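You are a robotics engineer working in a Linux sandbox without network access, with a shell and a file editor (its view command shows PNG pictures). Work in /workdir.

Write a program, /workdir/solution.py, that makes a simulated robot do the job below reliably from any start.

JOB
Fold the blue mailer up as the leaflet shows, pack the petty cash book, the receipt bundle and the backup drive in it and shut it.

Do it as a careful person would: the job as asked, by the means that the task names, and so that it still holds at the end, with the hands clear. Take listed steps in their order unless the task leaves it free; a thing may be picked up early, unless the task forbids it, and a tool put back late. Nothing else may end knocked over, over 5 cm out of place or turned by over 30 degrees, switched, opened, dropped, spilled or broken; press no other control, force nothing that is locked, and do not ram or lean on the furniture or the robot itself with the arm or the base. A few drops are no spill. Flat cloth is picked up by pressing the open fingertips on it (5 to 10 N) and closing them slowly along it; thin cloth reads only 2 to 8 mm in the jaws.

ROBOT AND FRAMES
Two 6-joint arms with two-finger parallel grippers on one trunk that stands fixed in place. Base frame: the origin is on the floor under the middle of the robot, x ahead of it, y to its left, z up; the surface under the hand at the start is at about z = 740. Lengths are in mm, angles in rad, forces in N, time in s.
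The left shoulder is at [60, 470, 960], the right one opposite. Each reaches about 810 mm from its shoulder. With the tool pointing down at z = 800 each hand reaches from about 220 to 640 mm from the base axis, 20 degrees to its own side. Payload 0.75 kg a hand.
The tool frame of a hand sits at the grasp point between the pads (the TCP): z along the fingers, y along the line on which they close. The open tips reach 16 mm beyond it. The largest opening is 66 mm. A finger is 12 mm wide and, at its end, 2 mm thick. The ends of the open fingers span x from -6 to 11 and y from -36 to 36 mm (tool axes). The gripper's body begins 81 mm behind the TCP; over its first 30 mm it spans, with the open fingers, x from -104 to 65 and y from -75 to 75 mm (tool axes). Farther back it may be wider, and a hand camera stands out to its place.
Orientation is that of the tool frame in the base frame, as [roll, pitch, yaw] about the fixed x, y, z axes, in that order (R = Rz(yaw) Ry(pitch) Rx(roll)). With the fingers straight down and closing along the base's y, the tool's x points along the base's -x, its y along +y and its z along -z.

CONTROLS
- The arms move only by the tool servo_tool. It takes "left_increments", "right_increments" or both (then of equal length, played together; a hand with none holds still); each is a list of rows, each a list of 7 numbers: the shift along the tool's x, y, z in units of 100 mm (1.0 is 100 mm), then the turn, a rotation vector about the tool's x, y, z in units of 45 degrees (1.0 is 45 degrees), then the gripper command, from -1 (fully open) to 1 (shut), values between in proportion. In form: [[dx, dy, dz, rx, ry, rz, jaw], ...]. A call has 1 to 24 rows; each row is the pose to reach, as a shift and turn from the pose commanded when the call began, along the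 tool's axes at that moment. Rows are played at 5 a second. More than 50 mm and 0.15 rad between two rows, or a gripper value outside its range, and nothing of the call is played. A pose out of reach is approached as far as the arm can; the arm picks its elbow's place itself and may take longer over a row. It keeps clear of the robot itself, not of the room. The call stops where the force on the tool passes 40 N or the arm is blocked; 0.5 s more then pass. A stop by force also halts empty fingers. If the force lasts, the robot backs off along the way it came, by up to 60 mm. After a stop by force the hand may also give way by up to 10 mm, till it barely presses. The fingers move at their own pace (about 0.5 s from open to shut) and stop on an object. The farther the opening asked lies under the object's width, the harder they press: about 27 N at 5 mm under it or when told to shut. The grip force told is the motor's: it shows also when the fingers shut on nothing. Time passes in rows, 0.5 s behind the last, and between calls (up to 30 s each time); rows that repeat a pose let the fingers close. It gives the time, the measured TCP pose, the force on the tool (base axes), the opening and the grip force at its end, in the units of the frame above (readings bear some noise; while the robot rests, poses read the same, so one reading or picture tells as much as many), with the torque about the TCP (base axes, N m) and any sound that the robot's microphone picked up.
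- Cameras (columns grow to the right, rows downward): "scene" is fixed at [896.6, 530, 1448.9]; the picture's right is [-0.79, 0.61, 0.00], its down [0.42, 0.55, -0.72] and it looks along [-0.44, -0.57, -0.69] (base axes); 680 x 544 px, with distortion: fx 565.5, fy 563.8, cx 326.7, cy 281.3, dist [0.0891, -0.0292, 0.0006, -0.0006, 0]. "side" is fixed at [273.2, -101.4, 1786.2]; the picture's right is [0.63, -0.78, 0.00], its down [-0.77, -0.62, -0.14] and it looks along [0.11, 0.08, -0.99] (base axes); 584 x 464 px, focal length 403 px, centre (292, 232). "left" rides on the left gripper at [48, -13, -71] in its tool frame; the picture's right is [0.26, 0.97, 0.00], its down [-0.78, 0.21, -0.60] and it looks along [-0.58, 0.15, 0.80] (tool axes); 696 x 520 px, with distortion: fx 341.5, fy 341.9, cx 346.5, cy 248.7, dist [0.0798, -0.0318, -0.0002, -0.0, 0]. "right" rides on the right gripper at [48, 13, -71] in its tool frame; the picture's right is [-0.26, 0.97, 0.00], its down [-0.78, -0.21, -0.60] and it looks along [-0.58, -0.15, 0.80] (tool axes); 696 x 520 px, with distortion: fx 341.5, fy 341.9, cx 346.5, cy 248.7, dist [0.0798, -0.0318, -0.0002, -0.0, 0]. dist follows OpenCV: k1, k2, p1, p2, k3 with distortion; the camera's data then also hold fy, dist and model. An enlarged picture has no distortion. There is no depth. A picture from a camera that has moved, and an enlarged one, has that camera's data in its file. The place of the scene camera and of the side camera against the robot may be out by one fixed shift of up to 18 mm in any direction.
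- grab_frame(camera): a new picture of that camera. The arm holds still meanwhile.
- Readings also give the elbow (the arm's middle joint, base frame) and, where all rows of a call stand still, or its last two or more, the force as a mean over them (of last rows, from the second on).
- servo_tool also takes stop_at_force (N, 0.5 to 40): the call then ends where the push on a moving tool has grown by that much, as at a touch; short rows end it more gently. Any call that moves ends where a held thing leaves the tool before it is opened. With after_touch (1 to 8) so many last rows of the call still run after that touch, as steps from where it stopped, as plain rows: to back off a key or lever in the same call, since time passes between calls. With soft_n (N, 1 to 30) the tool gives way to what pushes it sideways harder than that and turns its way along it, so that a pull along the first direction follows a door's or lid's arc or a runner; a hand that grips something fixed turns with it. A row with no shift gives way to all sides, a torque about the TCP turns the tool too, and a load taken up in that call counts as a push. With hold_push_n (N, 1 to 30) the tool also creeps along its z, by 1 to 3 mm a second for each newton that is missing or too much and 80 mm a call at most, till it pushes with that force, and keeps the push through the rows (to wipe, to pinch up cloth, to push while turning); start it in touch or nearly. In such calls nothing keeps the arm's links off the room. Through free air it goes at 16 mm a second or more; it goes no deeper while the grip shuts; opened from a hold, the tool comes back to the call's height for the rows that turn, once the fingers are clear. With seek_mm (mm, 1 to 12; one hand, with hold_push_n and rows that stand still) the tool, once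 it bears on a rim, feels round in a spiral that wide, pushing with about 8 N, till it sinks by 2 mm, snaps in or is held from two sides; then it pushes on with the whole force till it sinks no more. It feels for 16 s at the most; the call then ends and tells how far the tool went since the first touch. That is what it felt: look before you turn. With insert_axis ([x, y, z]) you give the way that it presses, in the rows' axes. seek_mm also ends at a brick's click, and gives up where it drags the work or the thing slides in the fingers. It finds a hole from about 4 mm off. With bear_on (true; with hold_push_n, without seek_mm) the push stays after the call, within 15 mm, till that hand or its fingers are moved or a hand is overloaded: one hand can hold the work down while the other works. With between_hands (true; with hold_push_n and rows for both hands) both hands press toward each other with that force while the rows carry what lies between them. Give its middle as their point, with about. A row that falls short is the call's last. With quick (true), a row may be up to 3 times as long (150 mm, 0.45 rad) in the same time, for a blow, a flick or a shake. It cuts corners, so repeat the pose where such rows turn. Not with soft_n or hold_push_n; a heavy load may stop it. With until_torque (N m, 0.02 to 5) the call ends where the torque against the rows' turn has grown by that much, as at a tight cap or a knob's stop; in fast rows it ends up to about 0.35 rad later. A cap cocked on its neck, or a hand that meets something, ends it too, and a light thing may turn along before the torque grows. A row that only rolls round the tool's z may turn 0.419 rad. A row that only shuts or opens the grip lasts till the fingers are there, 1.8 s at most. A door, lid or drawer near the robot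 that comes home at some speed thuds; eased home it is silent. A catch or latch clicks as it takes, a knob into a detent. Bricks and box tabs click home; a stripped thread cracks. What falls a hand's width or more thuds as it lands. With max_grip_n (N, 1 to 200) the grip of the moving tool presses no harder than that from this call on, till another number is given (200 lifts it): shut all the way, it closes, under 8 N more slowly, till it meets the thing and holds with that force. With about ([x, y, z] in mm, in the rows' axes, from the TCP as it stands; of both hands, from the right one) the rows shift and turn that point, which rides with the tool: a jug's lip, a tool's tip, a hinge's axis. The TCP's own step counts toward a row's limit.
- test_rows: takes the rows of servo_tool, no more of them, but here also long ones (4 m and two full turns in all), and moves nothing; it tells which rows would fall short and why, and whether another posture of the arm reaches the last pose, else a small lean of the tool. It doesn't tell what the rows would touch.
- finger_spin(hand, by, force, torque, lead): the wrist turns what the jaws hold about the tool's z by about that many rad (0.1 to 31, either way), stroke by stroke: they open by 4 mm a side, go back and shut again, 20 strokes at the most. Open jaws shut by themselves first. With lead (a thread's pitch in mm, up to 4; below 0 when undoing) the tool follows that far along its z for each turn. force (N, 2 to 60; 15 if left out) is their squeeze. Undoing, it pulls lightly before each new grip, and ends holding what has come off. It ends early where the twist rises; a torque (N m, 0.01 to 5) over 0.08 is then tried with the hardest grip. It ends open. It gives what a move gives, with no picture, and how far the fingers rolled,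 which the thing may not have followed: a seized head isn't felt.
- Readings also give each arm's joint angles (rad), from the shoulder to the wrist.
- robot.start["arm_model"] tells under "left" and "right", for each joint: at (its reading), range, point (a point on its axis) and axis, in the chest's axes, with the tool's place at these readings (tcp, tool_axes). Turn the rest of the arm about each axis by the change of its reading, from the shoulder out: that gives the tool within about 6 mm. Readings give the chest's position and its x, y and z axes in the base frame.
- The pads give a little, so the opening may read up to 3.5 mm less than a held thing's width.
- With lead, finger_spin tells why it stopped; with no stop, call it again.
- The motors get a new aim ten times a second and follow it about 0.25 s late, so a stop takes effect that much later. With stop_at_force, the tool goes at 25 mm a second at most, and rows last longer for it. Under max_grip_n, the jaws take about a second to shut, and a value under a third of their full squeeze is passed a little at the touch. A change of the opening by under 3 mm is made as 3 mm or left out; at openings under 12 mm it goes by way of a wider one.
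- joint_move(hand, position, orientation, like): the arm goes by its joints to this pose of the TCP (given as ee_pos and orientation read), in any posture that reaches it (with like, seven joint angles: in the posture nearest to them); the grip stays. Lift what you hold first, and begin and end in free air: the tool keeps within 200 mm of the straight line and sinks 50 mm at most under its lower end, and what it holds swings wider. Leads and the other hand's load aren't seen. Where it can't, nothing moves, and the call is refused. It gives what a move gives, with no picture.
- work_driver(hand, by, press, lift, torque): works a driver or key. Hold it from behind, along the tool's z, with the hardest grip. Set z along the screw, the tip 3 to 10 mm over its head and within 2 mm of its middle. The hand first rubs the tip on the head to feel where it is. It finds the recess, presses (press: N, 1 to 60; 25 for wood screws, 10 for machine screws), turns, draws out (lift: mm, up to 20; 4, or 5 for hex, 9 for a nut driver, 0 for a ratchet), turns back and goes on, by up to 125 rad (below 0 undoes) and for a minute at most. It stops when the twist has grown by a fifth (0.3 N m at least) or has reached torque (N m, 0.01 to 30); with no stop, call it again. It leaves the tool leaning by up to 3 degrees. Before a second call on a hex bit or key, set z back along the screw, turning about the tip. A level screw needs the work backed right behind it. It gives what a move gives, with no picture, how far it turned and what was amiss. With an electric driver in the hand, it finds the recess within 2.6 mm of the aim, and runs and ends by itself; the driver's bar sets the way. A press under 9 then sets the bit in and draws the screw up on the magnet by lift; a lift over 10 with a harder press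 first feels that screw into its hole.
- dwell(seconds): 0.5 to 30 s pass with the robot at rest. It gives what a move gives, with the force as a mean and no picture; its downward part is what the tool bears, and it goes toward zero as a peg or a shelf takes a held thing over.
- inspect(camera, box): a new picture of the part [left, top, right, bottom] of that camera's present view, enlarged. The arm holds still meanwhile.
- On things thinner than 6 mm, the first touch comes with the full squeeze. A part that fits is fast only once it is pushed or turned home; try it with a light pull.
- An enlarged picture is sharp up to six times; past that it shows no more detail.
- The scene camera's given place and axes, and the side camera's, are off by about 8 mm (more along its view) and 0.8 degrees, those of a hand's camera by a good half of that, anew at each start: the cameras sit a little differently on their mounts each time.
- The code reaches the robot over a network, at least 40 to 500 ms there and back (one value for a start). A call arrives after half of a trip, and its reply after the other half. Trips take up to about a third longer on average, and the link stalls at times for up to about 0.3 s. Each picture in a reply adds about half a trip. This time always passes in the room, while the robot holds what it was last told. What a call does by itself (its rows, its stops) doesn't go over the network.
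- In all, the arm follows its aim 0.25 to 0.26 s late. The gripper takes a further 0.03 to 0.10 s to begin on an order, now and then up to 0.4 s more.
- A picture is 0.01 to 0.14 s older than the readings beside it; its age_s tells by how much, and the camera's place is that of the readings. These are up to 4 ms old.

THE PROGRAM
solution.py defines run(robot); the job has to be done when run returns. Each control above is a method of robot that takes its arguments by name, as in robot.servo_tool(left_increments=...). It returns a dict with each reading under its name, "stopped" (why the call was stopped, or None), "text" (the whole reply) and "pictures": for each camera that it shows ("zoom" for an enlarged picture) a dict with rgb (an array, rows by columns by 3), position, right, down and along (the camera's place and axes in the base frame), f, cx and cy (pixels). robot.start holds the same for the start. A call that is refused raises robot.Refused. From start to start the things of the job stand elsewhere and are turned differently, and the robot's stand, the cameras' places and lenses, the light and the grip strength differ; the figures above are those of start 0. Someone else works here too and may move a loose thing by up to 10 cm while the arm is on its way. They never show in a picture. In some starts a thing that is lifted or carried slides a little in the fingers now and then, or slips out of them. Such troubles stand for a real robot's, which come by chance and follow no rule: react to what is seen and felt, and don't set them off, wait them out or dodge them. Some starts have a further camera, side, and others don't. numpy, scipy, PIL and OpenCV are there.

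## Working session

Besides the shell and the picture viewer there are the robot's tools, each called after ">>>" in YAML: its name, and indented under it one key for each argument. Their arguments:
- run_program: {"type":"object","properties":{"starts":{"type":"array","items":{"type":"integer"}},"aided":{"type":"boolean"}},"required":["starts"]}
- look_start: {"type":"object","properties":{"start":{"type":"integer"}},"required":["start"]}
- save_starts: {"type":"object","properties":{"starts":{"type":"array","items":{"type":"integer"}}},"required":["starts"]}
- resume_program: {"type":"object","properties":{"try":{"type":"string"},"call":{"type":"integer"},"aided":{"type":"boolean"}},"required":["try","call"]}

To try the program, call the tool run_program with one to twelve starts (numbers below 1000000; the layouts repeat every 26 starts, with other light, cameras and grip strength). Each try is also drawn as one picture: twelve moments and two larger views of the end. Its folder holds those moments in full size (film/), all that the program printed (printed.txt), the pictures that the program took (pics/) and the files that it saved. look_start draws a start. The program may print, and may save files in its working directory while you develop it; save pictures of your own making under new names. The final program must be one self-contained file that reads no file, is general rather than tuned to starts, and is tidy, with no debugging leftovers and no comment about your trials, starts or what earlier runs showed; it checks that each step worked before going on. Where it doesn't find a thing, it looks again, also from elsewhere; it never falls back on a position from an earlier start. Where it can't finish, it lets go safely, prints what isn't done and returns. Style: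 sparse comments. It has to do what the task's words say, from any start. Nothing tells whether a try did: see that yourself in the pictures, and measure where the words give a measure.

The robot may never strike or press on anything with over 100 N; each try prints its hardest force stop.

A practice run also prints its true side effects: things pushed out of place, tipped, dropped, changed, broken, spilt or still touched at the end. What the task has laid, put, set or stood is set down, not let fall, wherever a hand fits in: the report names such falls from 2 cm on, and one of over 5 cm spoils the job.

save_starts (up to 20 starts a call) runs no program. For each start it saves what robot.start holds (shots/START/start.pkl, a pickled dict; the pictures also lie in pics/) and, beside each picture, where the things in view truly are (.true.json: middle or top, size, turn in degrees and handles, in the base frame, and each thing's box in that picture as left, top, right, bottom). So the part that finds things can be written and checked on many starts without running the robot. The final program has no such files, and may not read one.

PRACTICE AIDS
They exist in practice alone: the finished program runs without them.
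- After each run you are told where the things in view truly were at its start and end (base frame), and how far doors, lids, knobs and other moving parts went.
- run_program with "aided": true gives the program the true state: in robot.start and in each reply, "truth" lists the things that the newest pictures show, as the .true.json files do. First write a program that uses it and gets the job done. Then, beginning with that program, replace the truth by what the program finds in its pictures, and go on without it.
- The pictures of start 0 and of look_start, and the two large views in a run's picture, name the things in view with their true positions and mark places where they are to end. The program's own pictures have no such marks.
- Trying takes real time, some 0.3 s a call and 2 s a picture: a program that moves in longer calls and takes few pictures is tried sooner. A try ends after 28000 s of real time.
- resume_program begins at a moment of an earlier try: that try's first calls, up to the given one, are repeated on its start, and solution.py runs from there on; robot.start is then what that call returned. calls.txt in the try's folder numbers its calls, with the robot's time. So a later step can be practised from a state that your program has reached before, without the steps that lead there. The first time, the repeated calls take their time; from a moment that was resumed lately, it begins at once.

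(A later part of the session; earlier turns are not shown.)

>>> run_program:
  starts: [1,5,6,7,9,10,20,21,22,23,24,25]
  aided: false

```text
start 1: the program ran to its end; ended at 1455 s after 676 calls; force stops 0; side effects: none; picture: runs/071_start1/film.png
truly, at the start (base frame, mm): blue mailer middle [332.0, 81.0, 741.0], turned -71.0 degrees; petty cash book middle [609.0, -90.0, 748.0], turned -149.0 degrees; blue mailer inside top [336.0, 83.0, 743.0], turned -71.0 degrees; receipt bundle middle [510.0, -216.0, 748.0], turned -92.0 degrees; backup drive middle [709.0, 302.0, 748.0], turned -137.0 degrees; blue mailer right wall top middle [392.0, -89.0, 741.0], turned to 0.0 degrees (shut 90.0, open 0.0); blue mailer right front ear middle [283.0, -79.0, 741.0], turned to -0.0 degrees (shut 90.0, open 0.0); blue mailer right inner wall middle [405.0, -124.0, 741.0], turned to 0.0 degrees (shut 90.0, open 0.0); blue mailer right outer wall middle [380.0, -54.0, 741.0], turned to 0.0 degrees (shut 90.0, open 0.0); blue mailer right back ear middle [471.0, -13.0, 741.0], turned to 0.0 degrees (shut 90.0, open 0.0); blue mailer front wall middle [237.0, 48.0, 741.0], turned to 0.0 degrees (shut 90.0, open 0.0); blue mailer left outer wall middle [284.0, 216.0, 741.0], turned to 0.0 degrees (shut 90.0, open 0.0); blue mailer back wall middle [427.0, 115.0, 741.0], turned to -0.0 degrees (shut 90.0, open 0.0); blue mailer left back ear middle [381.0, 242.0, 741.0], turned to 0.0 degrees (shut 90.0, open 0.0); blue mailer left wall top middle [272.0, 252.0, 741.0], turned to 0.0 degrees (shut 90.0, open 0.0); blue mailer left front ear middle [193.0, 175.0, 741.0], turned to -0.0 degrees (shut 90.0, open 0.0)
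truly, at the end (base frame, mm): blue mailer middle [401.0, 20.0, 741.0], turned -92.0 degrees; petty cash book middle [390.0, 5.0, 751.0], turned 178.0 degrees; blue mailer inside top [405.0, 20.0, 743.0], turned -92.0 degrees; backup drive middle [389.0, 32.0, 781.0], turned 178.0 degrees; blue mailer left wall top middle [405.0, 125.0, 810.0], turned to 93.5 degrees (shut 90.0, open 0.0); blue mailer right wall top middle [397.0, -85.0, 810.0], turned to 93.6 degrees (shut 90.0, open 0.0); blue mailer left front ear middle [369.0, 127.0, 775.0], turned to 89.6 degrees (shut 90.0, open 0.0); blue mailer right front ear middle [360.0, -83.0, 775.0], turned to 89.6 degrees (shut 90.0, open 0.0); blue mailer left lid wing middle [405.0, 116.0, 782.0], turned to 91.7 degrees (shut 90.0, open 0.0); blue mailer right lid wing middle [397.0, -76.0, 782.0], turned to 90.8 degrees (shut 90.0, open 0.0); blue mailer left outer wall middle [406.0, 129.0, 776.0], turned to 89.6 degrees (shut 90.0, open 0.0); blue mailer right outer wall middle [397.0, -88.0, 776.0], turned to 89.6 degrees (shut 90.0, open 0.0); blue mailer left inner wall middle [405.0, 121.0, 776.0], turned to 85.9 degrees (shut 90.0, open 0.0); blue mailer right inner wall middle [397.0, -81.0, 776.0], turned to 85.8 degrees (shut 90.0, open 0.0); blue mailer left back ear middle [441.0, 124.0, 774.0], turned to 89.6 degrees (shut 90.0, open 0.0); blue mailer right back ear middle [433.0, -86.0, 774.0], turned to 89.6 degrees (shut 90.0, open 0.0)
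truly, parts that move: blue mailer right wall top turns from 90 (shut) to 0 (open) degrees: 0 at the start, 0 to 99.1 on the way, 93.6 at the end; blue mailer right front ear turns from 90 (shut) to 0 (open) degrees: -0 at the start, -48.3 to 149.5 on the way, 89.6 at the end; blue mailer right inner wall turns from 90 (shut) to 0 (open) degrees: 0 at the start, 0 to 112.8 on the way, 85.8 at the end; blue mailer right outer wall turns from 90 (shut) to 0 (open) degrees: 0 at the start, 0 to 90.4 on the way, 89.6 at the end; blue mailer right back ear turns from 90 (shut) to 0 (open) degrees: 0 at the start, -31.8 to 145.7 on the way, 89.6 at the end; blue mailer front wall turns from 90 (shut) to 0 (open) degrees: 0 at the start, 0 to 152.2 on the way, 89.3 at the end; blue mailer left outer wall turns from 90 (shut) to 0 (open) degrees: 0 at the start, -1.1 to 90.4 on the way, 89.6 at the end; blue mailer back wall turns from 90 (shut) to 0 (open) degrees: -0 at the start, -0 to 149.2 on the way, 91.1 at the end
Trouble with folding the tuck flap: a pose was out of reach
The mailer is folded, packed and shut.

start 5: the program ran to its end; ended at 1210 s after 662 calls; force stops 0; side effects: none; picture: runs/071_start5/film.png
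truly, at the start (base frame, mm): blue mailer middle [324.0, 103.0, 741.0], turned -85.0 degrees; petty cash book middle [609.0, -144.0, 748.0], turned 82.0 degrees; blue mailer inside top [327.0, 104.0, 743.0], turned -85.0 degrees; receipt bundle middle [428.0, -277.0, 748.0], turned -16.0 degrees; backup drive middle [646.0, 255.0, 748.0], turned 68.0 degrees; blue mailer right front ear middle [237.0, -40.0, 741.0], turned to -0.0 degrees (shut 90.0, open 0.0); blue mailer right wall top middle [340.0, -77.0, 741.0], turned to 0.0 degrees (shut 90.0, open 0.0); blue mailer right outer wall middle [337.0, -39.0, 741.0], turned to 0.0 degrees (shut 90.0, open 0.0); blue mailer right inner wall middle [344.0, -114.0, 741.0], turned to 0.0 degrees (shut 90.0, open 0.0); blue mailer right back ear middle [435.0, -22.0, 741.0], turned to 0.0 degrees (shut 90.0, open 0.0); blue mailer front wall middle [223.0, 94.0, 741.0], turned to 0.0 degrees (shut 90.0, open 0.0); blue mailer back wall middle [424.0, 113.0, 741.0], turned to -0.0 degrees (shut 90.0, open 0.0); blue mailer right lid wing middle [535.0, -1.0, 741.0], turned to 0.0 degrees (shut 90.0, open 0.0); blue mailer left front ear middle [212.0, 229.0, 741.0], turned to -0.0 degrees (shut 90.0, open 0.0); blue mailer left outer wall middle [310.0, 246.0, 741.0], turned to 0.0 degrees (shut 90.0, open 0.0); blue mailer left wall top middle [307.0, 284.0, 741.0], turned to 0.0 degrees (shut 90.0, open 0.0)
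truly, at the end (base frame, mm): blue mailer middle [396.0, -1.0, 741.0], turned -87.0 degrees; petty cash book middle [387.0, -17.0, 751.0], turned -178.0 degrees; blue mailer inside top [400.0, -1.0, 743.0], turned -87.0 degrees; receipt bundle middle [387.0, -15.0, 766.0], turned 3.0 degrees; backup drive middle [384.0, 4.0, 781.0], turned 4.0 degrees; blue mailer left wall top middle [389.0, 104.0, 810.0], turned to 93.6 degrees (shut 90.0, open 0.0); blue mailer right wall top middle [402.0, -106.0, 810.0], turned to 94.5 degrees (shut 90.0, open 0.0); blue mailer left front ear middle [353.0, 102.0, 775.0], turned to 89.6 degrees (shut 90.0, open 0.0); blue mailer right front ear middle [365.0, -108.0, 775.0], turned to 89.6 degrees (shut 90.0, open 0.0); blue mailer left lid wing middle [390.0, 95.0, 782.0], turned to 91.1 degrees (shut 90.0, open 0.0); blue mailer left outer wall middle [389.0, 107.0, 776.0], turned to 89.6 degrees (shut 90.0, open 0.0); blue mailer right lid wing middle [402.0, -97.0, 782.0], turned to 91.3 degrees (shut 90.0, open 0.0); blue mailer right outer wall middle [402.0, -109.0, 776.0], turned to 89.6 degrees (shut 90.0, open 0.0); blue mailer left inner wall middle [390.0, 100.0, 776.0], turned to 85.8 degrees (shut 90.0, open 0.0); blue mailer right inner wall middle [401.0, -102.0, 776.0], turned to 84.9 degrees (shut 90.0, open 0.0); blue mailer left back ear middle [425.0, 106.0, 774.0], turned to 89.6 degrees (shut 90.0, open 0.0)
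truly, parts that move: blue mailer right front ear turns from 90 (shut) to 0 (open) degrees: -0 at the start, -47 to 141.9 on the way, 89.6 at the end; blue mailer right wall top turns from 90 (shut) to 0 (open) degrees: 0 at the start, 0 to 99.7 on the way, 94.5 at the end; blue mailer right outer wall turns from 90 (shut) to 0 (open) degrees: 0 at the start, 0 to 90.5 on the way, 89.6 at the end; blue mailer right inner wall turns from 90 (shut) to 0 (open) degrees: 0 at the start, 0 to 110.3 on the way, 84.9 at the end; blue mailer right back ear turns from 90 (shut) to 0 (open) degrees: 0 at the start, -33.1 to 148.4 on the way, 89.6 at the end; blue mailer front wall turns from 90 (shut) to 0 (open) degrees: 0 at the start, 0 to 151.9 on the way, 89.4 at the end; blue mailer back wall turns from 90 (shut) to 0 (open) degrees: -0 at the start, -0 to 149.6 on the way, 90.8 at the end; blue mailer right lid wing turns from 90 (shut) to 0 (open) degrees: 0 at the start, 0 to 156 on the way, 91.3 at the end
The mailer is folded, packed and shut.

start 6: the program ran to its end; ended at 1170 s after 659 calls; force stops 0; side effects: none; picture: runs/071_start6/film.png
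truly, at the start (base frame, mm): blue mailer middle [260.0, 49.0, 741.0], turned -99.0 degrees; petty cash book middle [575.0, -208.0, 748.0], turned 80.0 degrees; blue mailer inside top [264.0, 48.0, 743.0], turned -99.0 degrees; receipt bundle middle [449.0, -346.0, 748.0], turned -154.0 degrees; backup drive middle [613.0, 220.0, 748.0], turned 71.0 degrees; blue mailer back wall middle [360.0, 32.0, 741.0], turned to -0.0 degrees (shut 90.0, open 0.0); blue mailer left back ear middle [380.0, 166.0, 741.0], turned to 0.0 degrees (shut 90.0, open 0.0); blue mailer left outer wall middle [283.0, 190.0, 741.0], turned to 0.0 degrees (shut 90.0, open 0.0); blue mailer lid middle [458.0, 16.0, 741.0], turned to -0.0 degrees (shut 90.0, open 0.0); blue mailer left lid wing middle [479.0, 137.0, 741.0], turned to 0.0 degrees (shut 90.0, open 0.0); blue mailer left wall top middle [290.0, 227.0, 741.0], turned to 0.0 degrees (shut 90.0, open 0.0); blue mailer right back ear middle [336.0, -101.0, 741.0], turned to 0.0 degrees (shut 90.0, open 0.0); blue mailer front wall middle [161.0, 65.0, 741.0], turned to 0.0 degrees (shut 90.0, open 0.0); blue mailer right outer wall middle [237.0, -92.0, 741.0], turned to 0.0 degrees (shut 90.0, open 0.0); blue mailer left inner wall middle [296.0, 264.0, 741.0], turned to 0.0 degrees (shut 90.0, open 0.0); blue mailer left front ear middle [184.0, 198.0, 741.0], turned to -0.0 degrees (shut 90.0, open 0.0)
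truly, at the end (base frame, mm): blue mailer middle [386.0, 10.0, 741.0], turned -93.0 degrees; petty cash book middle [373.0, -3.0, 751.0], turned 178.0 degrees; blue mailer inside top [390.0, 10.0, 743.0], turned -93.0 degrees; receipt bundle middle [376.0, -4.0, 766.0], turned 178.0 degrees; backup drive middle [374.0, 15.0, 781.0], turned -2.0 degrees; blue mailer left wall top middle [391.0, 115.0, 810.0], turned to 93.6 degrees (shut 90.0, open 0.0); blue mailer right wall top middle [380.0, -95.0, 810.0], turned to 93.1 degrees (shut 90.0, open 0.0); blue mailer left front ear middle [354.0, 117.0, 775.0], turned to 89.6 degrees (shut 90.0, open 0.0); blue mailer left lid wing middle [391.0, 106.0, 782.0], turned to 92.5 degrees (shut 90.0, open 0.0); blue mailer left outer wall middle [391.0, 119.0, 776.0], turned to 89.6 degrees (shut 90.0, open 0.0); blue mailer right lid wing middle [381.0, -86.0, 782.0], turned to 92.5 degrees (shut 90.0, open 0.0); blue mailer left inner wall middle [391.0, 111.0, 776.0], turned to 85.8 degrees (shut 90.0, open 0.0); blue mailer right outer wall middle [380.0, -98.0, 776.0], turned to 89.6 degrees (shut 90.0, open 0.0); blue mailer right inner wall middle [381.0, -91.0, 776.0], turned to 86.3 degrees (shut 90.0, open 0.0); blue mailer left back ear middle [427.0, 113.0, 774.0], turned to 89.6 degrees (shut 90.0, open 0.0); blue mailer right back ear middle [416.0, -97.0, 774.0], turned to 89.6 degrees (shut 90.0, open 0.0)
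truly, parts that move: blue mailer back wall turns from 90 (shut) to 0 (open) degrees: -0 at the start, -0 to 151.7 on the way, 90.9 at the end; blue mailer left back ear turns from 90 (shut) to 0 (open) degrees: 0 at the start, -41.4 to 144.7 on the way, 89.6 at the end; blue mailer left outer wall turns from 90 (shut) to 0 (open) degrees: 0 at the start, 0 to 90.4 on the way, 89.6 at the end; blue mailer lid turns from 90 (shut) to 0 (open) degrees: -0 at the start, -1.6 to 91.1 on the way, 91.1 at the end; blue mailer left lid wing turns from 90 (shut) to 0 (open) degrees: 0 at the start, -17.9 to 156.7 on the way, 92.5 at the end; blue mailer left wall top turns from 90 (shut) to 0 (open) degrees: 0 at the start, 0 to 98.4 on the way, 93.6 at the end; blue mailer right back ear turns from 90 (shut) to 0 (open) degrees: 0 at the start, -41.4 to 147.7 on the way, 89.6 at the end; blue mailer front wall turns from 90 (shut) to 0 (open) degrees: 0 at the start, 0 to 151.7 on the way, 89.4 at the end
The mailer is folded, packed and shut.

start 7: the program ran to its end; ended at 1303 s after 649 calls; force stops 0; side effects: none; picture: runs/071_start7/film.png
truly, at the start (base frame, mm): blue mailer middle [286.0, 46.0, 741.0], turned -86.0 degrees; petty cash book middle [627.0, -167.0, 748.0], turned -37.0 degrees; blue mailer inside top [290.0, 46.0, 743.0], turned -86.0 degrees; receipt bundle middle [384.0, -266.0, 748.0], turned 75.0 degrees; backup drive middle [598.0, 283.0, 748.0], turned -152.0 degrees; blue mailer right wall top middle [298.0, -134.0, 741.0], turned to 0.0 degrees (shut 90.0, open 0.0); blue mailer right outer wall middle [296.0, -97.0, 741.0], turned to 0.0 degrees (shut 90.0, open 0.0); blue mailer right inner wall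 middle [301.0, -172.0, 741.0], turned to 0.0 degrees (shut 90.0, open 0.0); blue mailer left back ear middle [377.0, 187.0, 741.0], turned to 0.0 degrees (shut 90.0, open 0.0); blue mailer right back ear middle [395.0, -82.0, 741.0], turned to 0.0 degrees (shut 90.0, open 0.0); blue mailer left outer wall middle [277.0, 189.0, 741.0], turned to 0.0 degrees (shut 90.0, open 0.0); blue mailer left wall top middle [274.0, 227.0, 741.0], turned to 0.0 degrees (shut 90.0, open 0.0); blue mailer right front ear middle [196.0, -95.0, 741.0], turned to -0.0 degrees (shut 90.0, open 0.0); blue mailer left lid wing middle [479.0, 182.0, 741.0], turned to 0.0 degrees (shut 90.0, open 0.0); blue mailer left inner wall middle [272.0, 264.0, 741.0], turned to 0.0 degrees (shut 90.0, open 0.0); blue mailer back wall middle [387.0, 53.0, 741.0], turned to -0.0 degrees (shut 90.0, open 0.0)
truly, at the end (base frame, mm): blue mailer middle [395.0, 2.0, 741.0], turned -90.0 degrees; petty cash book middle [385.0, -10.0, 751.0], turned 0.0 degrees; blue mailer inside top [399.0, 2.0, 743.0], turned -90.0 degrees; receipt bundle middle [384.0, -12.0, 766.0], turned 179.0 degrees; backup drive middle [384.0, 15.0, 781.0], turned -180.0 degrees; blue mailer left wall top middle [394.0, 107.0, 810.0], turned to 94.6 degrees (shut 90.0, open 0.0); blue mailer right wall top middle [395.0, -103.0, 810.0], turned to 93.6 degrees (shut 90.0, open 0.0); blue mailer left front ear middle [357.0, 107.0, 775.0], turned to 89.6 degrees (shut 90.0, open 0.0); blue mailer right front ear middle [359.0, -104.0, 775.0], turned to 89.6 degrees (shut 90.0, open 0.0); blue mailer left lid wing middle [394.0, 99.0, 782.0], turned to 90.2 degrees (shut 90.0, open 0.0); blue mailer left outer wall middle [394.0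, 110.0, 776.0], turned to 89.6 degrees (shut 90.0, open 0.0); blue mailer right lid wing middle [395.0, -94.0, 782.0], turned to 92.2 degrees (shut 90.0, open 0.0); blue mailer right outer wall middle [395.0, -107.0, 776.0], turned to 89.6 degrees (shut 90.0, open 0.0); blue mailer left inner wall middle [394.0, 103.0, 776.0], turned to 84.8 degrees (shut 90.0, open 0.0); blue mailer right inner wall middle [395.0, -100.0, 776.0], turned to 85.8 degrees (shut 90.0, open 0.0); blue mailer left back ear middle [430.0, 107.0, 774.0], turned to 89.6 degrees (shut 90.0, open 0.0)
truly, parts that move: blue mailer right wall top turns from 90 (shut) to 0 (open) degrees: 0 at the start, 0 to 100.1 on the way, 93.6 at the end; blue mailer right outer wall turns from 90 (shut) to 0 (open) degrees: 0 at the start, 0 to 90.4 on the way, 89.6 at the end; blue mailer right inner wall turns from 90 (shut) to 0 (open) degrees: 0 at the start, 0 to 111.9 on the way, 85.8 at the end; blue mailer left back ear turns from 90 (shut) to 0 (open) degrees: 0 at the start, -33.4 to 146.6 on the way, 89.6 at the end; blue mailer right back ear turns from 90 (shut) to 0 (open) degrees: 0 at the start, -33.4 to 147.6 on the way, 89.6 at the end; blue mailer left outer wall turns from 90 (shut) to 0 (open) degrees: 0 at the start, -0.9 to 90.4 on the way, 89.6 at the end; blue mailer left wall top turns from 90 (shut) to 0 (open) degrees: 0 at the start, 0 to 100.3 on the way, 94.6 at the end; blue mailer right front ear turns from 90 (shut) to 0 (open) degrees: -0 at the start, -50.2 to 146.3 on the way, 89.6 at the end
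The mailer is folded, packed and shut.

start 9: the program ran to its end; ended at 1300 s after 718 calls; force stops 0; side effects: none; picture: runs/071_start9/film.png
truly, at the start (base frame, mm): blue mailer middle [287.0, -29.0, 741.0], turned -75.0 degrees; petty cash book middle [623.0, -263.0, 748.0], turned -165.0 degrees; blue mailer inside top [291.0, -28.0, 743.0], turned -75.0 degrees; receipt bundle middle [477.0, -342.0, 748.0], turned -107.0 degrees; backup drive middle [671.0, 248.0, 748.0], turned 170.0 degrees; blue mailer right inner wall middle [344.0, -240.0, 741.0], turned to 0.0 degrees (shut 90.0, open 0.0); blue mailer right wall top middle [335.0, -204.0, 741.0], turned to 0.0 degrees (shut 90.0, open 0.0); blue mailer right outer wall middle [325.0, -167.0, 741.0], turned to 0.0 degrees (shut 90.0, open 0.0); blue mailer right back ear middle [419.0, -133.0, 741.0], turned to 0.0 degrees (shut 90.0, open 0.0); blue mailer right front ear middle [226.0, -185.0, 741.0], turned to -0.0 degrees (shut 90.0, open 0.0); blue mailer left outer wall middle [249.0, 109.0, 741.0], turned to 0.0 degrees (shut 90.0, open 0.0); blue mailer left back ear middle [348.0, 127.0, 741.0], turned to 0.0 degrees (shut 90.0, open 0.0); blue mailer right lid wing middle [514.0, -95.0, 741.0], turned to 0.0 degrees (shut 90.0, open 0.0); blue mailer left wall top middle [240.0, 145.0, 741.0], turned to 0.0 degrees (shut 90.0, open 0.0); blue mailer back wall middle [385.0, -2.0, 741.0], turned to -0.0 degrees (shut 90.0, open 0.0); blue mailer left front ear middle [155.0, 75.0, 741.0], turned to -0.0 degrees (shut 90.0, open 0.0)
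truly, at the end (base frame, mm): blue mailer middle [393.0, 7.0, 741.0], turned -90.0 degrees; petty cash book middle [384.0, -9.0, 751.0], turned -179.0 degrees; blue mailer inside top [397.0, 7.0, 743.0], turned -90.0 degrees; backup drive middle [380.0, 27.0, 781.0], turned -179.0 degrees; blue mailer left wall top middle [393.0, 112.0, 810.0], turned to 94.1 degrees (shut 90.0, open 0.0); blue mailer right wall top middle [394.0, -99.0, 810.0], turned to 93.5 degrees (shut 90.0, open 0.0); blue mailer left front ear middle [356.0, 112.0, 775.0], turned to 89.6 degrees (shut 90.0, open 0.0); blue mailer right front ear middle [357.0, -99.0, 775.0], turned to 89.6 degrees (shut 90.0, open 0.0); blue mailer left lid wing middle [393.0, 103.0, 782.0], turned to 91.9 degrees (shut 90.0, open 0.0); blue mailer left outer wall middle [393.0, 115.0, 776.0], turned to 89.6 degrees (shut 90.0, open 0.0); blue mailer right lid wing middle [394.0, -90.0, 782.0], turned to 91.3 degrees (shut 90.0, open 0.0); blue mailer left inner wall middle [393.0, 108.0, 776.0], turned to 85.3 degrees (shut 90.0, open 0.0); blue mailer right outer wall middle [394.0, -102.0, 776.0], turned to 89.6 degrees (shut 90.0, open 0.0); blue mailer right inner wall middle [394.0, -95.0, 776.0], turned to 85.9 degrees (shut 90.0, open 0.0); blue mailer left back ear middle [428.0, 112.0, 774.0], turned to 89.6 degrees (shut 90.0, open 0.0); blue mailer right back ear middle [429.0, -98.0, 774.0], turned to 89.6 degrees (shut 90.0, open 0.0)
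truly, parts that move: blue mailer right inner wall turns from 90 (shut) to 0 (open) degrees: 0 at the start, 0 to 112.4 on the way, 85.9 at the end; blue mailer right wall top turns from 90 (shut) to 0 (open) degrees: 0 at the start, 0 to 98.3 on the way, 93.5 at the end; blue mailer right outer wall turns from 90 (shut) to 0 (open) degrees: 0 at the start, 0 to 90.8 on the way, 89.6 at the end; blue mailer right back ear turns from 90 (shut) to 0 (open) degrees: 0 at the start, -29 to 145.6 on the way, 89.6 at the end; blue mailer right front ear turns from 90 (shut) to 0 (open) degrees: -0 at the start, -51.6 to 144.9 on the way, 89.6 at the end; blue mailer left outer wall turns from 90 (shut) to 0 (open) degrees: 0 at the start, -1.3 to 90.4 on the way, 89.6 at the end; blue mailer left back ear turns from 90 (shut) to 0 (open) degrees: 0 at the start, -29 to 146.9 on the way, 89.6 at the end; blue mailer right lid wing turns from 90 (shut) to 0 (open) degrees: 0 at the start, 0 to 156.8 on the way, 91.3 at the end
The mailer is folded, packed and shut.

start 10: the program ran to its end; ended at 1171 s after 692 calls; force stops 0; side effects: none; picture: runs/071_start10/film.png
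truly, at the start (base frame, mm): blue mailer middle [286.0, -62.0, 741.0], turned -112.0 degrees; petty cash book middle [646.0, -300.0, 748.0], turned -179.0 degrees; blue mailer inside top [289.0, -64.0, 743.0], turned -112.0 degrees; receipt bundle middle [391.0, -398.0, 748.0], turned 134.0 degrees; backup drive middle [626.0, 164.0, 748.0], turned 51.0 degrees; blue mailer left outer wall middle [339.0, 70.0, 741.0], turned to 0.0 degrees (shut 90.0, open 0.0); blue mailer left wall top middle [353.0, 106.0, 741.0], turned to 0.0 degrees (shut 90.0, open 0.0); blue mailer left inner wall middle [367.0, 140.0, 741.0], turned to 0.0 degrees (shut 90.0, open 0.0); blue mailer left back ear middle [429.0, 26.0, 741.0], turned to 0.0 degrees (shut 90.0, open 0.0); blue mailer left front ear middle [244.0, 100.0, 741.0], turned to -0.0 degrees (shut 90.0, open 0.0); blue mailer back wall middle [380.0, -100.0, 741.0], turned to -0.0 degrees (shut 90.0, open 0.0); blue mailer front wall middle [192.0, -25.0, 741.0], turned to 0.0 degrees (shut 90.0, open 0.0); blue mailer left lid wing middle [519.0, -24.0, 741.0], turned to 0.0 degrees (shut 90.0, open 0.0); blue mailer lid middle [472.0, -137.0, 741.0], turned to 0.0 degrees (shut 90.0, open 0.0); blue mailer right back ear middle [328.0, -225.0, 741.0], turned to 0.0 degrees (shut 90.0, open 0.0); blue mailer right lid wing middle [427.0, -252.0, 741.0], turned to 0.0 degrees (shut 90.0, open 0.0)
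truly, at the end (base frame, mm): blue mailer middle [398.0, 5.0, 741.0], turned -88.0 degrees; petty cash book middle [388.0, -8.0, 751.0], turned -179.0 degrees; blue mailer inside top [402.0, 5.0, 743.0], turned -88.0 degrees; backup drive middle [386.0, 9.0, 781.0], turned 2.0 degrees; blue mailer right wall top middle [401.0, -100.0, 810.0], turned to 94.5 degrees (shut 90.0, open 0.0); blue mailer left wall top middle [394.0, 110.0, 810.0], turned to 94.4 degrees (shut 90.0, open 0.0); blue mailer left front ear middle [358.0, 109.0, 775.0], turned to 89.6 degrees (shut 90.0, open 0.0); blue mailer right front ear middle [364.0, -101.0, 775.0], turned to 89.6 degrees (shut 90.0, open 0.0); blue mailer left lid wing middle [395.0, 102.0, 782.0], turned to 91.3 degrees (shut 90.0, open 0.0); blue mailer right lid wing middle [401.0, -91.0, 782.0], turned to 92.8 degrees (shut 90.0, open 0.0); blue mailer left outer wall middle [394.0, 114.0, 776.0], turned to 89.6 degrees (shut 90.0, open 0.0); blue mailer right outer wall middle [401.0, -103.0, 776.0], turned to 89.6 degrees (shut 90.0, open 0.0); blue mailer left inner wall middle [395.0, 106.0, 776.0], turned to 84.9 degrees (shut 90.0, open 0.0); blue mailer right inner wall middle [401.0, -96.0, 776.0], turned to 84.8 degrees (shut 90.0, open 0.0); blue mailer right back ear middle [437.0, -99.0, 774.0], turned to 89.6 degrees (shut 90.0, open 0.0); blue mailer left back ear middle [430.0, 111.0, 774.0], turned to 89.6 degrees (shut 90.0, open 0.0)
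truly, parts that move: blue mailer left outer wall turns from 90 (shut) to 0 (open) degrees: 0 at the start, 0 to 90.4 on the way, 89.6 at the end; blue mailer left wall top turns from 90 (shut) to 0 (open) degrees: 0 at the start, 0 to 100.1 on the way, 94.4 at the end; blue mailer left inner wall turns from 90 (shut) to 0 (open) degrees: 0 at the start, 0 to 112.3 on the way, 84.9 at the end; blue mailer left back ear turns from 90 (shut) to 0 (open) degrees: 0 at the start, -35.4 to 143.9 on the way, 89.6 at the end; blue mailer left front ear turns from 90 (shut) to 0 (open) degrees: -0 at the start, -44.3 to 142.7 on the way, 89.6 at the end; blue mailer back wall turns from 90 (shut) to 0 (open) degrees: -0 at the start, -0 to 150.2 on the way, 90.7 at the end; blue mailer front wall turns from 90 (shut) to 0 (open) degrees: 0 at the start, 0 to 151.1 on the way, 89.4 at the end; blue mailer left lid wing turns from 90 (shut) to 0 (open) degrees: 0 at the start, -17.4 to 156.7 on the way, 91.3 at the end
The mailer is folded, packed and shut.

start 20: the program ran to its end; ended at 1164 s after 664 calls; force stops 0; side effects: none; picture: runs/071_start20/film.png
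truly, at the start (base frame, mm): blue mailer middle [258.0, 100.0, 741.0], turned -72.0 degrees; petty cash book middle [567.0, -177.0, 748.0], turned -99.0 degrees; blue mailer inside top [262.0, 101.0, 743.0], turned -72.0 degrees; receipt bundle middle [442.0, -291.0, 748.0], turned -142.0 degrees; backup drive middle [602.0, 283.0, 748.0], turned 116.0 degrees; blue mailer back wall middle [354.0, 132.0, 741.0], turned to -0.0 degrees (shut 90.0, open 0.0); blue mailer lid middle [448.0, 164.0, 741.0], turned to -0.0 degrees (shut 90.0, open 0.0); blue mailer right back ear middle [395.0, 4.0, 741.0], turned to 0.0 degrees (shut 90.0, open 0.0); blue mailer left back ear middle [310.0, 260.0, 741.0], turned to 0.0 degrees (shut 90.0, open 0.0); blue mailer right inner wall middle [327.0, -107.0, 741.0], turned to 0.0 degrees (shut 90.0, open 0.0); blue mailer right outer wall middle [303.0, -35.0, 741.0], turned to 0.0 degrees (shut 90.0, open 0.0); blue mailer left outer wall middle [213.0, 236.0, 741.0], turned to 0.0 degrees (shut 90.0, open 0.0); blue mailer right lid wing middle [488.0, 47.0, 741.0], turned to 0.0 degrees (shut 90.0, open 0.0); blue mailer right wall top middle [315.0, -71.0, 741.0], turned to 0.0 degrees (shut 90.0, open 0.0); blue mailer front wall middle [162.0, 68.0, 741.0], turned to 0.0 degrees (shut 90.0, open 0.0); blue mailer left lid wing middle [410.0, 281.0, 741.0], turned to 0.0 degrees (shut 90.0, open 0.0)
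truly, at the end (base frame, mm): blue mailer middle [383.0, 1.0, 741.0], turned -86.0 degrees; petty cash book middle [375.0, -10.0, 751.0], turned 3.0 degrees; blue mailer inside top [387.0, 1.0, 743.0], turned -86.0 degrees; receipt bundle middle [374.0, -13.0, 766.0], turned -177.0 degrees; backup drive middle [368.0, 5.0, 781.0], turned 4.0 degrees; blue mailer left wall top middle [377.0, 106.0, 810.0], turned to 93.0 degrees (shut 90.0, open 0.0); blue mailer right wall top middle [390.0, -104.0, 810.0], turned to 93.5 degrees (shut 90.0, open 0.0); blue mailer left front ear middle [340.0, 103.0, 775.0], turned to 89.6 degrees (shut 90.0, open 0.0); blue mailer right front ear middle [353.0, -107.0, 775.0], turned to 89.6 degrees (shut 90.0, open 0.0); blue mailer left lid wing middle [377.0, 96.0, 782.0], turned to 92.7 degrees (shut 90.0, open 0.0); blue mailer left outer wall middle [376.0, 109.0, 776.0], turned to 89.6 degrees (shut 90.0, open 0.0); blue mailer right lid wing middle [389.0, -96.0, 782.0], turned to 91.6 degrees (shut 90.0, open 0.0); blue mailer left inner wall middle [377.0, 102.0, 776.0], turned to 86.4 degrees (shut 90.0, open 0.0); blue mailer right outer wall middle [390.0, -108.0, 776.0], turned to 89.6 degrees (shut 90.0, open 0.0); blue mailer right inner wall middle [389.0, -101.0, 776.0], turned to 85.9 degrees (shut 90.0, open 0.0); blue mailer left back ear middle [412.0, 108.0, 774.0], turned to 89.6 degrees (shut 90.0, open 0.0)
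truly, parts that move: blue mailer back wall turns from 90 (shut) to 0 (open) degrees: -0 at the start, -0 to 147.2 on the way, 91 at the end; blue mailer lid turns from 90 (shut) to 0 (open) degrees: -0 at the start, -1.8 to 91 on the way, 91 at the end; blue mailer right back ear turns from 90 (shut) to 0 (open) degrees: 0 at the start, -25.8 to 145.8 on the way, 89.6 at the end; blue mailer left back ear turns from 90 (shut) to 0 (open) degrees: 0 at the start, -25.8 to 145.5 on the way, 89.6 at the end; blue mailer right inner wall turns from 90 (shut) to 0 (open) degrees: 0 at the start, 0 to 110.1 on the way, 85.9 at the end; blue mailer right outer wall turns from 90 (shut) to 0 (open) degrees: 0 at the start, 0 to 91.2 on the way, 89.6 at the end; blue mailer left outer wall turns from 90 (shut) to 0 (open) degrees: 0 at the start, -0.6 to 90.4 on the way, 89.6 at the end; blue mailer right lid wing turns from 90 (shut) to 0 (open) degrees: 0 at the start, -0.3 to 156.9 on the way, 91.6 at the end
The mailer is folded, packed and shut.

start 21: the program ran to its end; ended at 1288 s after 661 calls; force stops 0; side effects: none; picture: runs/071_start21/film.png
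truly, at the start (base frame, mm): blue mailer middle [287.0, 19.0, 741.0], turned -95.0 degrees; petty cash book middle [594.0, -194.0, 748.0], turned -30.0 degrees; blue mailer inside top [291.0, 19.0, 743.0], turned -95.0 degrees; receipt bundle middle [443.0, -311.0, 748.0], turned -110.0 degrees; backup drive middle [648.0, 222.0, 748.0], turned 50.0 degrees; blue mailer right back ear middle [373.0, -125.0, 741.0], turned to 0.0 degrees (shut 90.0, open 0.0); blue mailer left outer wall middle [300.0, 162.0, 741.0], turned to 0.0 degrees (shut 90.0, open 0.0); blue mailer right inner wall middle [266.0, -198.0, 741.0], turned to 0.0 degrees (shut 90.0, open 0.0); blue mailer right wall top middle [270.0, -161.0, 741.0], turned to 0.0 degrees (shut 90.0, open 0.0); blue mailer left back ear middle [399.0, 144.0, 741.0], turned to 0.0 degrees (shut 90.0, open 0.0); blue mailer left wall top middle [304.0, 199.0, 741.0], turned to 0.0 degrees (shut 90.0, open 0.0); blue mailer right outer wall middle [273.0, -123.0, 741.0], turned to 0.0 degrees (shut 90.0, open 0.0); blue mailer right lid wing middle [476.0, -122.0, 741.0], turned to 0.0 degrees (shut 90.0, open 0.0); blue mailer left inner wall middle [307.0, 236.0, 741.0], turned to 0.0 degrees (shut 90.0, open 0.0); blue mailer left front ear middle [200.0, 163.0, 741.0], turned to -0.0 degrees (shut 90.0, open 0.0); blue mailer back wall middle [388.0, 10.0, 741.0], turned to -0.0 degrees (shut 90.0, open 0.0)
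truly, at the end (base frame, mm): blue mailer middle [407.0, 4.0, 741.0], turned -92.0 degrees; petty cash book middle [397.0, -7.0, 751.0], turned -3.0 degrees; blue mailer inside top [411.0, 4.0, 743.0], turned -92.0 degrees; receipt bundle middle [398.0, -9.0, 766.0], turned 177.0 degrees; backup drive middle [397.0, 11.0, 781.0], turned -2.0 degrees; blue mailer left wall top middle [411.0, 109.0, 810.0], turned to 93.7 degrees (shut 90.0, open 0.0); blue mailer right wall top middle [403.0, -101.0, 810.0], turned to 93.8 degrees (shut 90.0, open 0.0); blue mailer left front ear middle [374.0, 110.0, 775.0], turned to 89.6 degrees (shut 90.0, open 0.0); blue mailer right front ear middle [366.0, -100.0, 775.0], turned to 89.6 degrees (shut 90.0, open 0.0); blue mailer left lid wing middle [411.0, 101.0, 782.0], turned to 89.8 degrees (shut 90.0, open 0.0); blue mailer left outer wall middle [411.0, 112.0, 776.0], turned to 89.6 degrees (shut 90.0, open 0.0); blue mailer right lid wing middle [403.0, -92.0, 782.0], turned to 93.1 degrees (shut 90.0, open 0.0); blue mailer left inner wall middle [411.0, 105.0, 776.0], turned to 85.7 degrees (shut 90.0, open 0.0); blue mailer right outer wall middle [403.0, -105.0, 776.0], turned to 89.6 degrees (shut 90.0, open 0.0); blue mailer right inner wall middle [403.0, -98.0, 776.0], turned to 85.6 degrees (shut 90.0, open 0.0); blue mailer left back ear middle [447.0, 107.0, 774.0], turned to 89.6 degrees (shut 90.0, open 0.0)
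truly, parts that move: blue mailer right back ear turns from 90 (shut) to 0 (open) degrees: 0 at the start, -39.4 to 149.1 on the way, 89.6 at the end; blue mailer left outer wall turns from 90 (shut) to 0 (open) degrees: 0 at the start, -0.7 to 90.4 on the way, 89.6 at the end; blue mailer right inner wall turns from 90 (shut) to 0 (open) degrees: 0 at the start, 0 to 109.8 on the way, 85.6 at the end; blue mailer right wall top turns from 90 (shut) to 0 (open) degrees: 0 at the start, 0 to 100 on the way, 93.8 at the end; blue mailer left back ear turns from 90 (shut) to 0 (open) degrees: 0 at the start, -39.4 to 146.3 on the way, 89.6 at the end; blue mailer left wall top turns from 90 (shut) to 0 (open) degrees: 0 at the start, 0 to 100 on the way, 93.7 at the end; blue mailer right outer wall turns from 90 (shut) to 0 (open) degrees: 0 at the start, 0 to 90.5 on the way, 89.6 at the end; blue mailer right lid wing turns from 90 (shut) to 0 (open) degrees: 0 at the start, 0 to 157.3 on the way, 93.1 at the end
The mailer is folded, packed and shut.

start 22: the program ran to its end; ended at 1104 s after 661 calls; force stops 0; side effects: none; picture: runs/071_start22/film.png
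truly, at the start (base frame, mm): blue mailer middle [305.0, 59.0, 741.0], turned -94.0 degrees; petty cash book middle [601.0, -165.0, 748.0], turned 1.0 degrees; blue mailer inside top [309.0, 59.0, 743.0], turned -94.0 degrees; receipt bundle middle [461.0, -200.0, 748.0], turned -156.0 degrees; backup drive middle [655.0, 339.0, 748.0], turned -5.0 degrees; blue mailer left outer wall middle [315.0, 202.0, 741.0], turned to 0.0 degrees (shut 90.0, open 0.0); blue mailer left back ear middle [414.0, 188.0, 741.0], turned to 0.0 degrees (shut 90.0, open 0.0); blue mailer left wall top middle [317.0, 240.0, 741.0], turned to 0.0 degrees (shut 90.0, open 0.0); blue mailer left inner wall middle [320.0, 277.0, 741.0], turned to 0.0 degrees (shut 90.0, open 0.0); blue mailer right wall top middle [294.0, -121.0, 741.0], turned to 0.0 degrees (shut 90.0, open 0.0); blue mailer right inner wall middle [291.0, -158.0, 741.0], turned to 0.0 degrees (shut 90.0, open 0.0); blue mailer right outer wall middle [296.0, -83.0, 741.0], turned to 0.0 degrees (shut 90.0, open 0.0); blue mailer right back ear middle [396.0, -82.0, 741.0], turned to 0.0 degrees (shut 90.0, open 0.0); blue mailer left front ear middle [215.0, 201.0, 741.0], turned to -0.0 degrees (shut 90.0, open 0.0); blue mailer left lid wing middle [515.0, 169.0, 741.0], turned to 0.0 degrees (shut 90.0, open 0.0); blue mailer back wall middle [406.0, 53.0, 741.0], turned to -0.0 degrees (shut 90.0, open 0.0)
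truly, at the end (base frame, mm): blue mailer middle [399.0, 6.0, 741.0], turned -91.0 degrees; petty cash book middle [388.0, -9.0, 751.0], turned -1.0 degrees; blue mailer inside top [403.0, 6.0, 743.0], turned -91.0 degrees; receipt bundle middle [390.0, -7.0, 766.0], turned 179.0 degrees; backup drive middle [387.0, 11.0, 781.0], turned -1.0 degrees; blue mailer left wall top middle [401.0, 112.0, 810.0], turned to 93.6 degrees (shut 90.0, open 0.0); blue mailer right wall top middle [398.0, -99.0, 810.0], turned to 93.7 degrees (shut 90.0, open 0.0); blue mailer left front ear middle [364.0, 112.0, 775.0], turned to 89.6 degrees (shut 90.0, open 0.0); blue mailer right front ear middle [361.0, -98.0, 775.0], turned to 89.6 degrees (shut 90.0, open 0.0); blue mailer left lid wing middle [401.0, 102.0, 782.0], turned to 92.3 degrees (shut 90.0, open 0.0); blue mailer right lid wing middle [398.0, -90.0, 782.0], turned to 90.5 degrees (shut 90.0, open 0.0); blue mailer left outer wall middle [401.0, 115.0, 776.0], turned to 89.6 degrees (shut 90.0, open 0.0); blue mailer right outer wall middle [398.0, -102.0, 776.0], turned to 89.6 degrees (shut 90.0, open 0.0); blue mailer left inner wall middle [401.0, 108.0, 776.0], turned to 85.8 degrees (shut 90.0, open 0.0); blue mailer right inner wall middle [398.0, -95.0, 776.0], turned to 85.7 degrees (shut 90.0, open 0.0); blue mailer left back ear middle [437.0, 111.0, 774.0], turned to 89.6 degrees (shut 90.0, open 0.0)
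truly, parts that move: blue mailer left outer wall turns from 90 (shut) to 0 (open) degrees: 0 at the start, -0.1 to 90.4 on the way, 89.6 at the end; blue mailer left back ear turns from 90 (shut) to 0 (open) degrees: 0 at the start, -36.2 to 145.2 on the way, 89.6 at the end; blue mailer left wall top turns from 90 (shut) to 0 (open) degrees: 0 at the start, 0 to 99.4 on the way, 93.6 at the end; blue mailer left inner wall turns from 90 (shut) to 0 (open) degrees: 0 at the start, 0 to 111.8 on the way, 85.8 at the end; blue mailer right wall top turns from 90 (shut) to 0 (open) degrees: 0 at the start, 0 to 99.9 on the way, 93.7 at the end; blue mailer right inner wall turns from 90 (shut) to 0 (open) degrees: 0 at the start, 0 to 112.4 on the way, 85.7 at the end; blue mailer right outer wall turns from 90 (shut) to 0 (open) degrees: 0 at the start, 0 to 90.4 on the way, 89.6 at the end; blue mailer right back ear turns from 90 (shut) to 0 (open) degrees: 0 at the start, -36.2 to 147.5 on the way, 89.6 at the end
The mailer is folded, packed and shut.

start 23: the program ran to its end; ended at 1180 s after 689 calls; force stops 0; side effects: none; picture: runs/071_start23/film.png
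truly, at the start (base frame, mm): blue mailer middle [307.0, 135.0, 741.0], turned -95.0 degrees; petty cash book middle [690.0, -163.0, 748.0], turned -142.0 degrees; blue mailer inside top [311.0, 135.0, 743.0], turned -95.0 degrees; receipt bundle middle [551.0, -191.0, 748.0], turned 88.0 degrees; backup drive middle [704.0, 340.0, 748.0], turned 99.0 degrees; blue mailer right inner wall middle [286.0, -82.0, 741.0], turned to 0.0 degrees (shut 90.0, open 0.0); blue mailer right wall top middle [290.0, -45.0, 741.0], turned to 0.0 degrees (shut 90.0, open 0.0); blue mailer right outer wall middle [293.0, -7.0, 741.0], turned to 0.0 degrees (shut 90.0, open 0.0); blue mailer right back ear middle [393.0, -8.0, 741.0], turned to 0.0 degrees (shut 90.0, open 0.0); blue mailer back wall middle [407.0, 126.0, 741.0], turned to -0.0 degrees (shut 90.0, open 0.0); blue mailer left back ear middle [418.0, 260.0, 741.0], turned to 0.0 degrees (shut 90.0, open 0.0); blue mailer left outer wall middle [320.0, 278.0, 741.0], turned to 0.0 degrees (shut 90.0, open 0.0); blue mailer left wall top middle [323.0, 315.0, 741.0], turned to 0.0 degrees (shut 90.0, open 0.0); blue mailer right front ear middle [195.0, 10.0, 741.0], turned to 0.0 degrees (shut 90.0, open 0.0); blue mailer right lid wing middle [496.0, -6.0, 741.0], turned to 0.0 degrees (shut 90.0, open 0.0); blue mailer left lid wing middle [519.0, 239.0, 741.0], turned to 0.0 degrees (shut 90.0, open 0.0)
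truly, at the end (base frame, mm): blue mailer middle [402.0, -1.0, 741.0], turned -91.0 degrees; petty cash book middle [392.0, -13.0, 751.0], turned 179.0 degrees; blue mailer inside top [406.0, -1.0, 743.0], turned -91.0 degrees; receipt bundle middle [392.0, -11.0, 766.0], turned 179.0 degrees; backup drive middle [390.0, 5.0, 781.0], turned 0.0 degrees; blue mailer left wall top middle [404.0, 104.0, 810.0], turned to 94.6 degrees (shut 90.0, open 0.0); blue mailer right wall top middle [400.0, -106.0, 810.0], turned to 93.5 degrees (shut 90.0, open 0.0); blue mailer right front ear middle [363.0, -105.0, 775.0], turned to 89.6 degrees (shut 90.0, open 0.0); blue mailer left lid wing middle [404.0, 96.0, 782.0], turned to 90.8 degrees (shut 90.0, open 0.0); blue mailer right lid wing middle [400.0, -97.0, 782.0], turned to 91.7 degrees (shut 90.0, open 0.0); blue mailer left outer wall middle [404.0, 108.0, 776.0], turned to 89.6 degrees (shut 90.0, open 0.0); blue mailer right outer wall middle [400.0, -109.0, 776.0], turned to 89.6 degrees (shut 90.0, open 0.0); blue mailer left inner wall middle [403.0, 101.0, 776.0], turned to 84.8 degrees (shut 90.0, open 0.0); blue mailer right inner wall middle [400.0, -102.0, 776.0], turned to 85.8 degrees (shut 90.0, open 0.0); blue mailer lid middle [402.0, -1.0, 808.0], turned to 91.1 degrees (shut 90.0, open 0.0); blue mailer front wall middle [335.0, 1.0, 776.0], turned to 89.4 degrees (shut 90.0, open 0.0)
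truly, parts that move: blue mailer right inner wall turns from 90 (shut) to 0 (open) degrees: 0 at the start, 0 to 111.4 on the way, 85.8 at the end; blue mailer right wall top turns from 90 (shut) to 0 (open) degrees: 0 at the start, 0 to 99.9 on the way, 93.5 at the end; blue mailer right outer wall turns from 90 (shut) to 0 (open) degrees: 0 at the start, -0.1 to 90.4 on the way, 89.6 at the end; blue mailer right back ear turns from 90 (shut) to 0 (open) degrees: 0 at the start, -38.2 to 147.6 on the way, 89.6 at the end; blue mailer back wall turns from 90 (shut) to 0 (open) degrees: -0 at the start, -0 to 150.9 on the way, 90.9 at the end; blue mailer left back ear turns from 90 (shut) to 0 (open) degrees: 0 at the start, -38.2 to 147.2 on the way, 89.6 at the end; blue mailer left outer wall turns from 90 (shut) to 0 (open) degrees: 0 at the start, -0.3 to 90.4 on the way, 89.6 at the end; blue mailer left wall top turns from 90 (shut) to 0 (open) degrees: 0 at the start, 0 to 100.1 on the way, 94.6 at the end
Trouble with packing the receipt bundle: the receipt bundle slipped
The mailer is folded, packed and shut.

start 24: the program ran to its end; ended at 1312 s after 712 calls; force stops 0; side effects: none; picture: runs/071_start24/film.png
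truly, at the start (base frame, mm): blue mailer middle [303.0, 11.0, 741.0], turned -86.0 degrees; petty cash book middle [609.0, -262.0, 748.0], turned -32.0 degrees; blue mailer inside top [307.0, 12.0, 743.0], turned -86.0 degrees; receipt bundle middle [405.0, -331.0, 748.0], turned 128.0 degrees; backup drive middle [628.0, 236.0, 748.0], turned 138.0 degrees; blue mailer left back ear middle [393.0, 153.0, 741.0], turned to 0.0 degrees (shut 90.0, open 0.0); blue mailer back wall middle [404.0, 18.0, 741.0], turned to -0.0 degrees (shut 90.0, open 0.0); blue mailer left outer wall middle [293.0, 154.0, 741.0], turned to 0.0 degrees (shut 90.0, open 0.0); blue mailer left wall top middle [291.0, 192.0, 741.0], turned to 0.0 degrees (shut 90.0, open 0.0); blue mailer left inner wall middle [288.0, 229.0, 741.0], turned to 0.0 degrees (shut 90.0, open 0.0); blue mailer left lid wing middle [496.0, 147.0, 741.0], turned to 0.0 degrees (shut 90.0, open 0.0); blue mailer left front ear middle [194.0, 139.0, 741.0], turned to -0.0 degrees (shut 90.0, open 0.0); blue mailer front wall middle [202.0, 5.0, 741.0], turned to 0.0 degrees (shut 90.0, open 0.0); blue mailer lid middle [503.0, 25.0, 741.0], turned to 0.0 degrees (shut 90.0, open 0.0); blue mailer right inner wall middle [317.0, -206.0, 741.0], turned to 0.0 degrees (shut 90.0, open 0.0); blue mailer right back ear middle [411.0, -117.0, 741.0], turned to 0.0 degrees (shut 90.0, open 0.0)
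truly, at the end (base frame, mm): blue mailer middle [410.0, 10.0, 741.0], turned -92.0 degrees; petty cash book middle [401.0, 2.0, 751.0], turned -1.0 degrees; blue mailer inside top [414.0, 10.0, 743.0], turned -92.0 degrees; receipt bundle middle [401.0, 3.0, 766.0], turned 177.0 degrees; backup drive middle [399.0, 23.0, 781.0], turned 177.0 degrees; blue mailer left wall top middle [414.0, 116.0, 810.0], turned to 93.6 degrees (shut 90.0, open 0.0); blue mailer right wall top middle [406.0, -95.0, 810.0], turned to 93.6 degrees (shut 90.0, open 0.0); blue mailer left front ear middle [378.0, 117.0, 775.0], turned to 89.6 degrees (shut 90.0, open 0.0); blue mailer right front ear middle [369.0, -93.0, 775.0], turned to 89.6 degrees (shut 90.0, open 0.0); blue mailer left lid wing middle [414.0, 107.0, 782.0], turned to 91.3 degrees (shut 90.0, open 0.0); blue mailer left outer wall middle [414.0, 119.0, 776.0], turned to 89.6 degrees (shut 90.0, open 0.0); blue mailer right lid wing middle [406.0, -85.0, 782.0], turned to 92.7 degrees (shut 90.0, open 0.0); blue mailer right outer wall middle [406.0, -98.0, 776.0], turned to 89.6 degrees (shut 90.0, open 0.0); blue mailer left inner wall middle [414.0, 112.0, 776.0], turned to 85.8 degrees (shut 90.0, open 0.0); blue mailer right inner wall middle [406.0, -91.0, 776.0], turned to 85.8 degrees (shut 90.0, open 0.0); blue mailer left back ear middle [450.0, 114.0, 774.0], turned to 89.6 degrees (shut 90.0, open 0.0)
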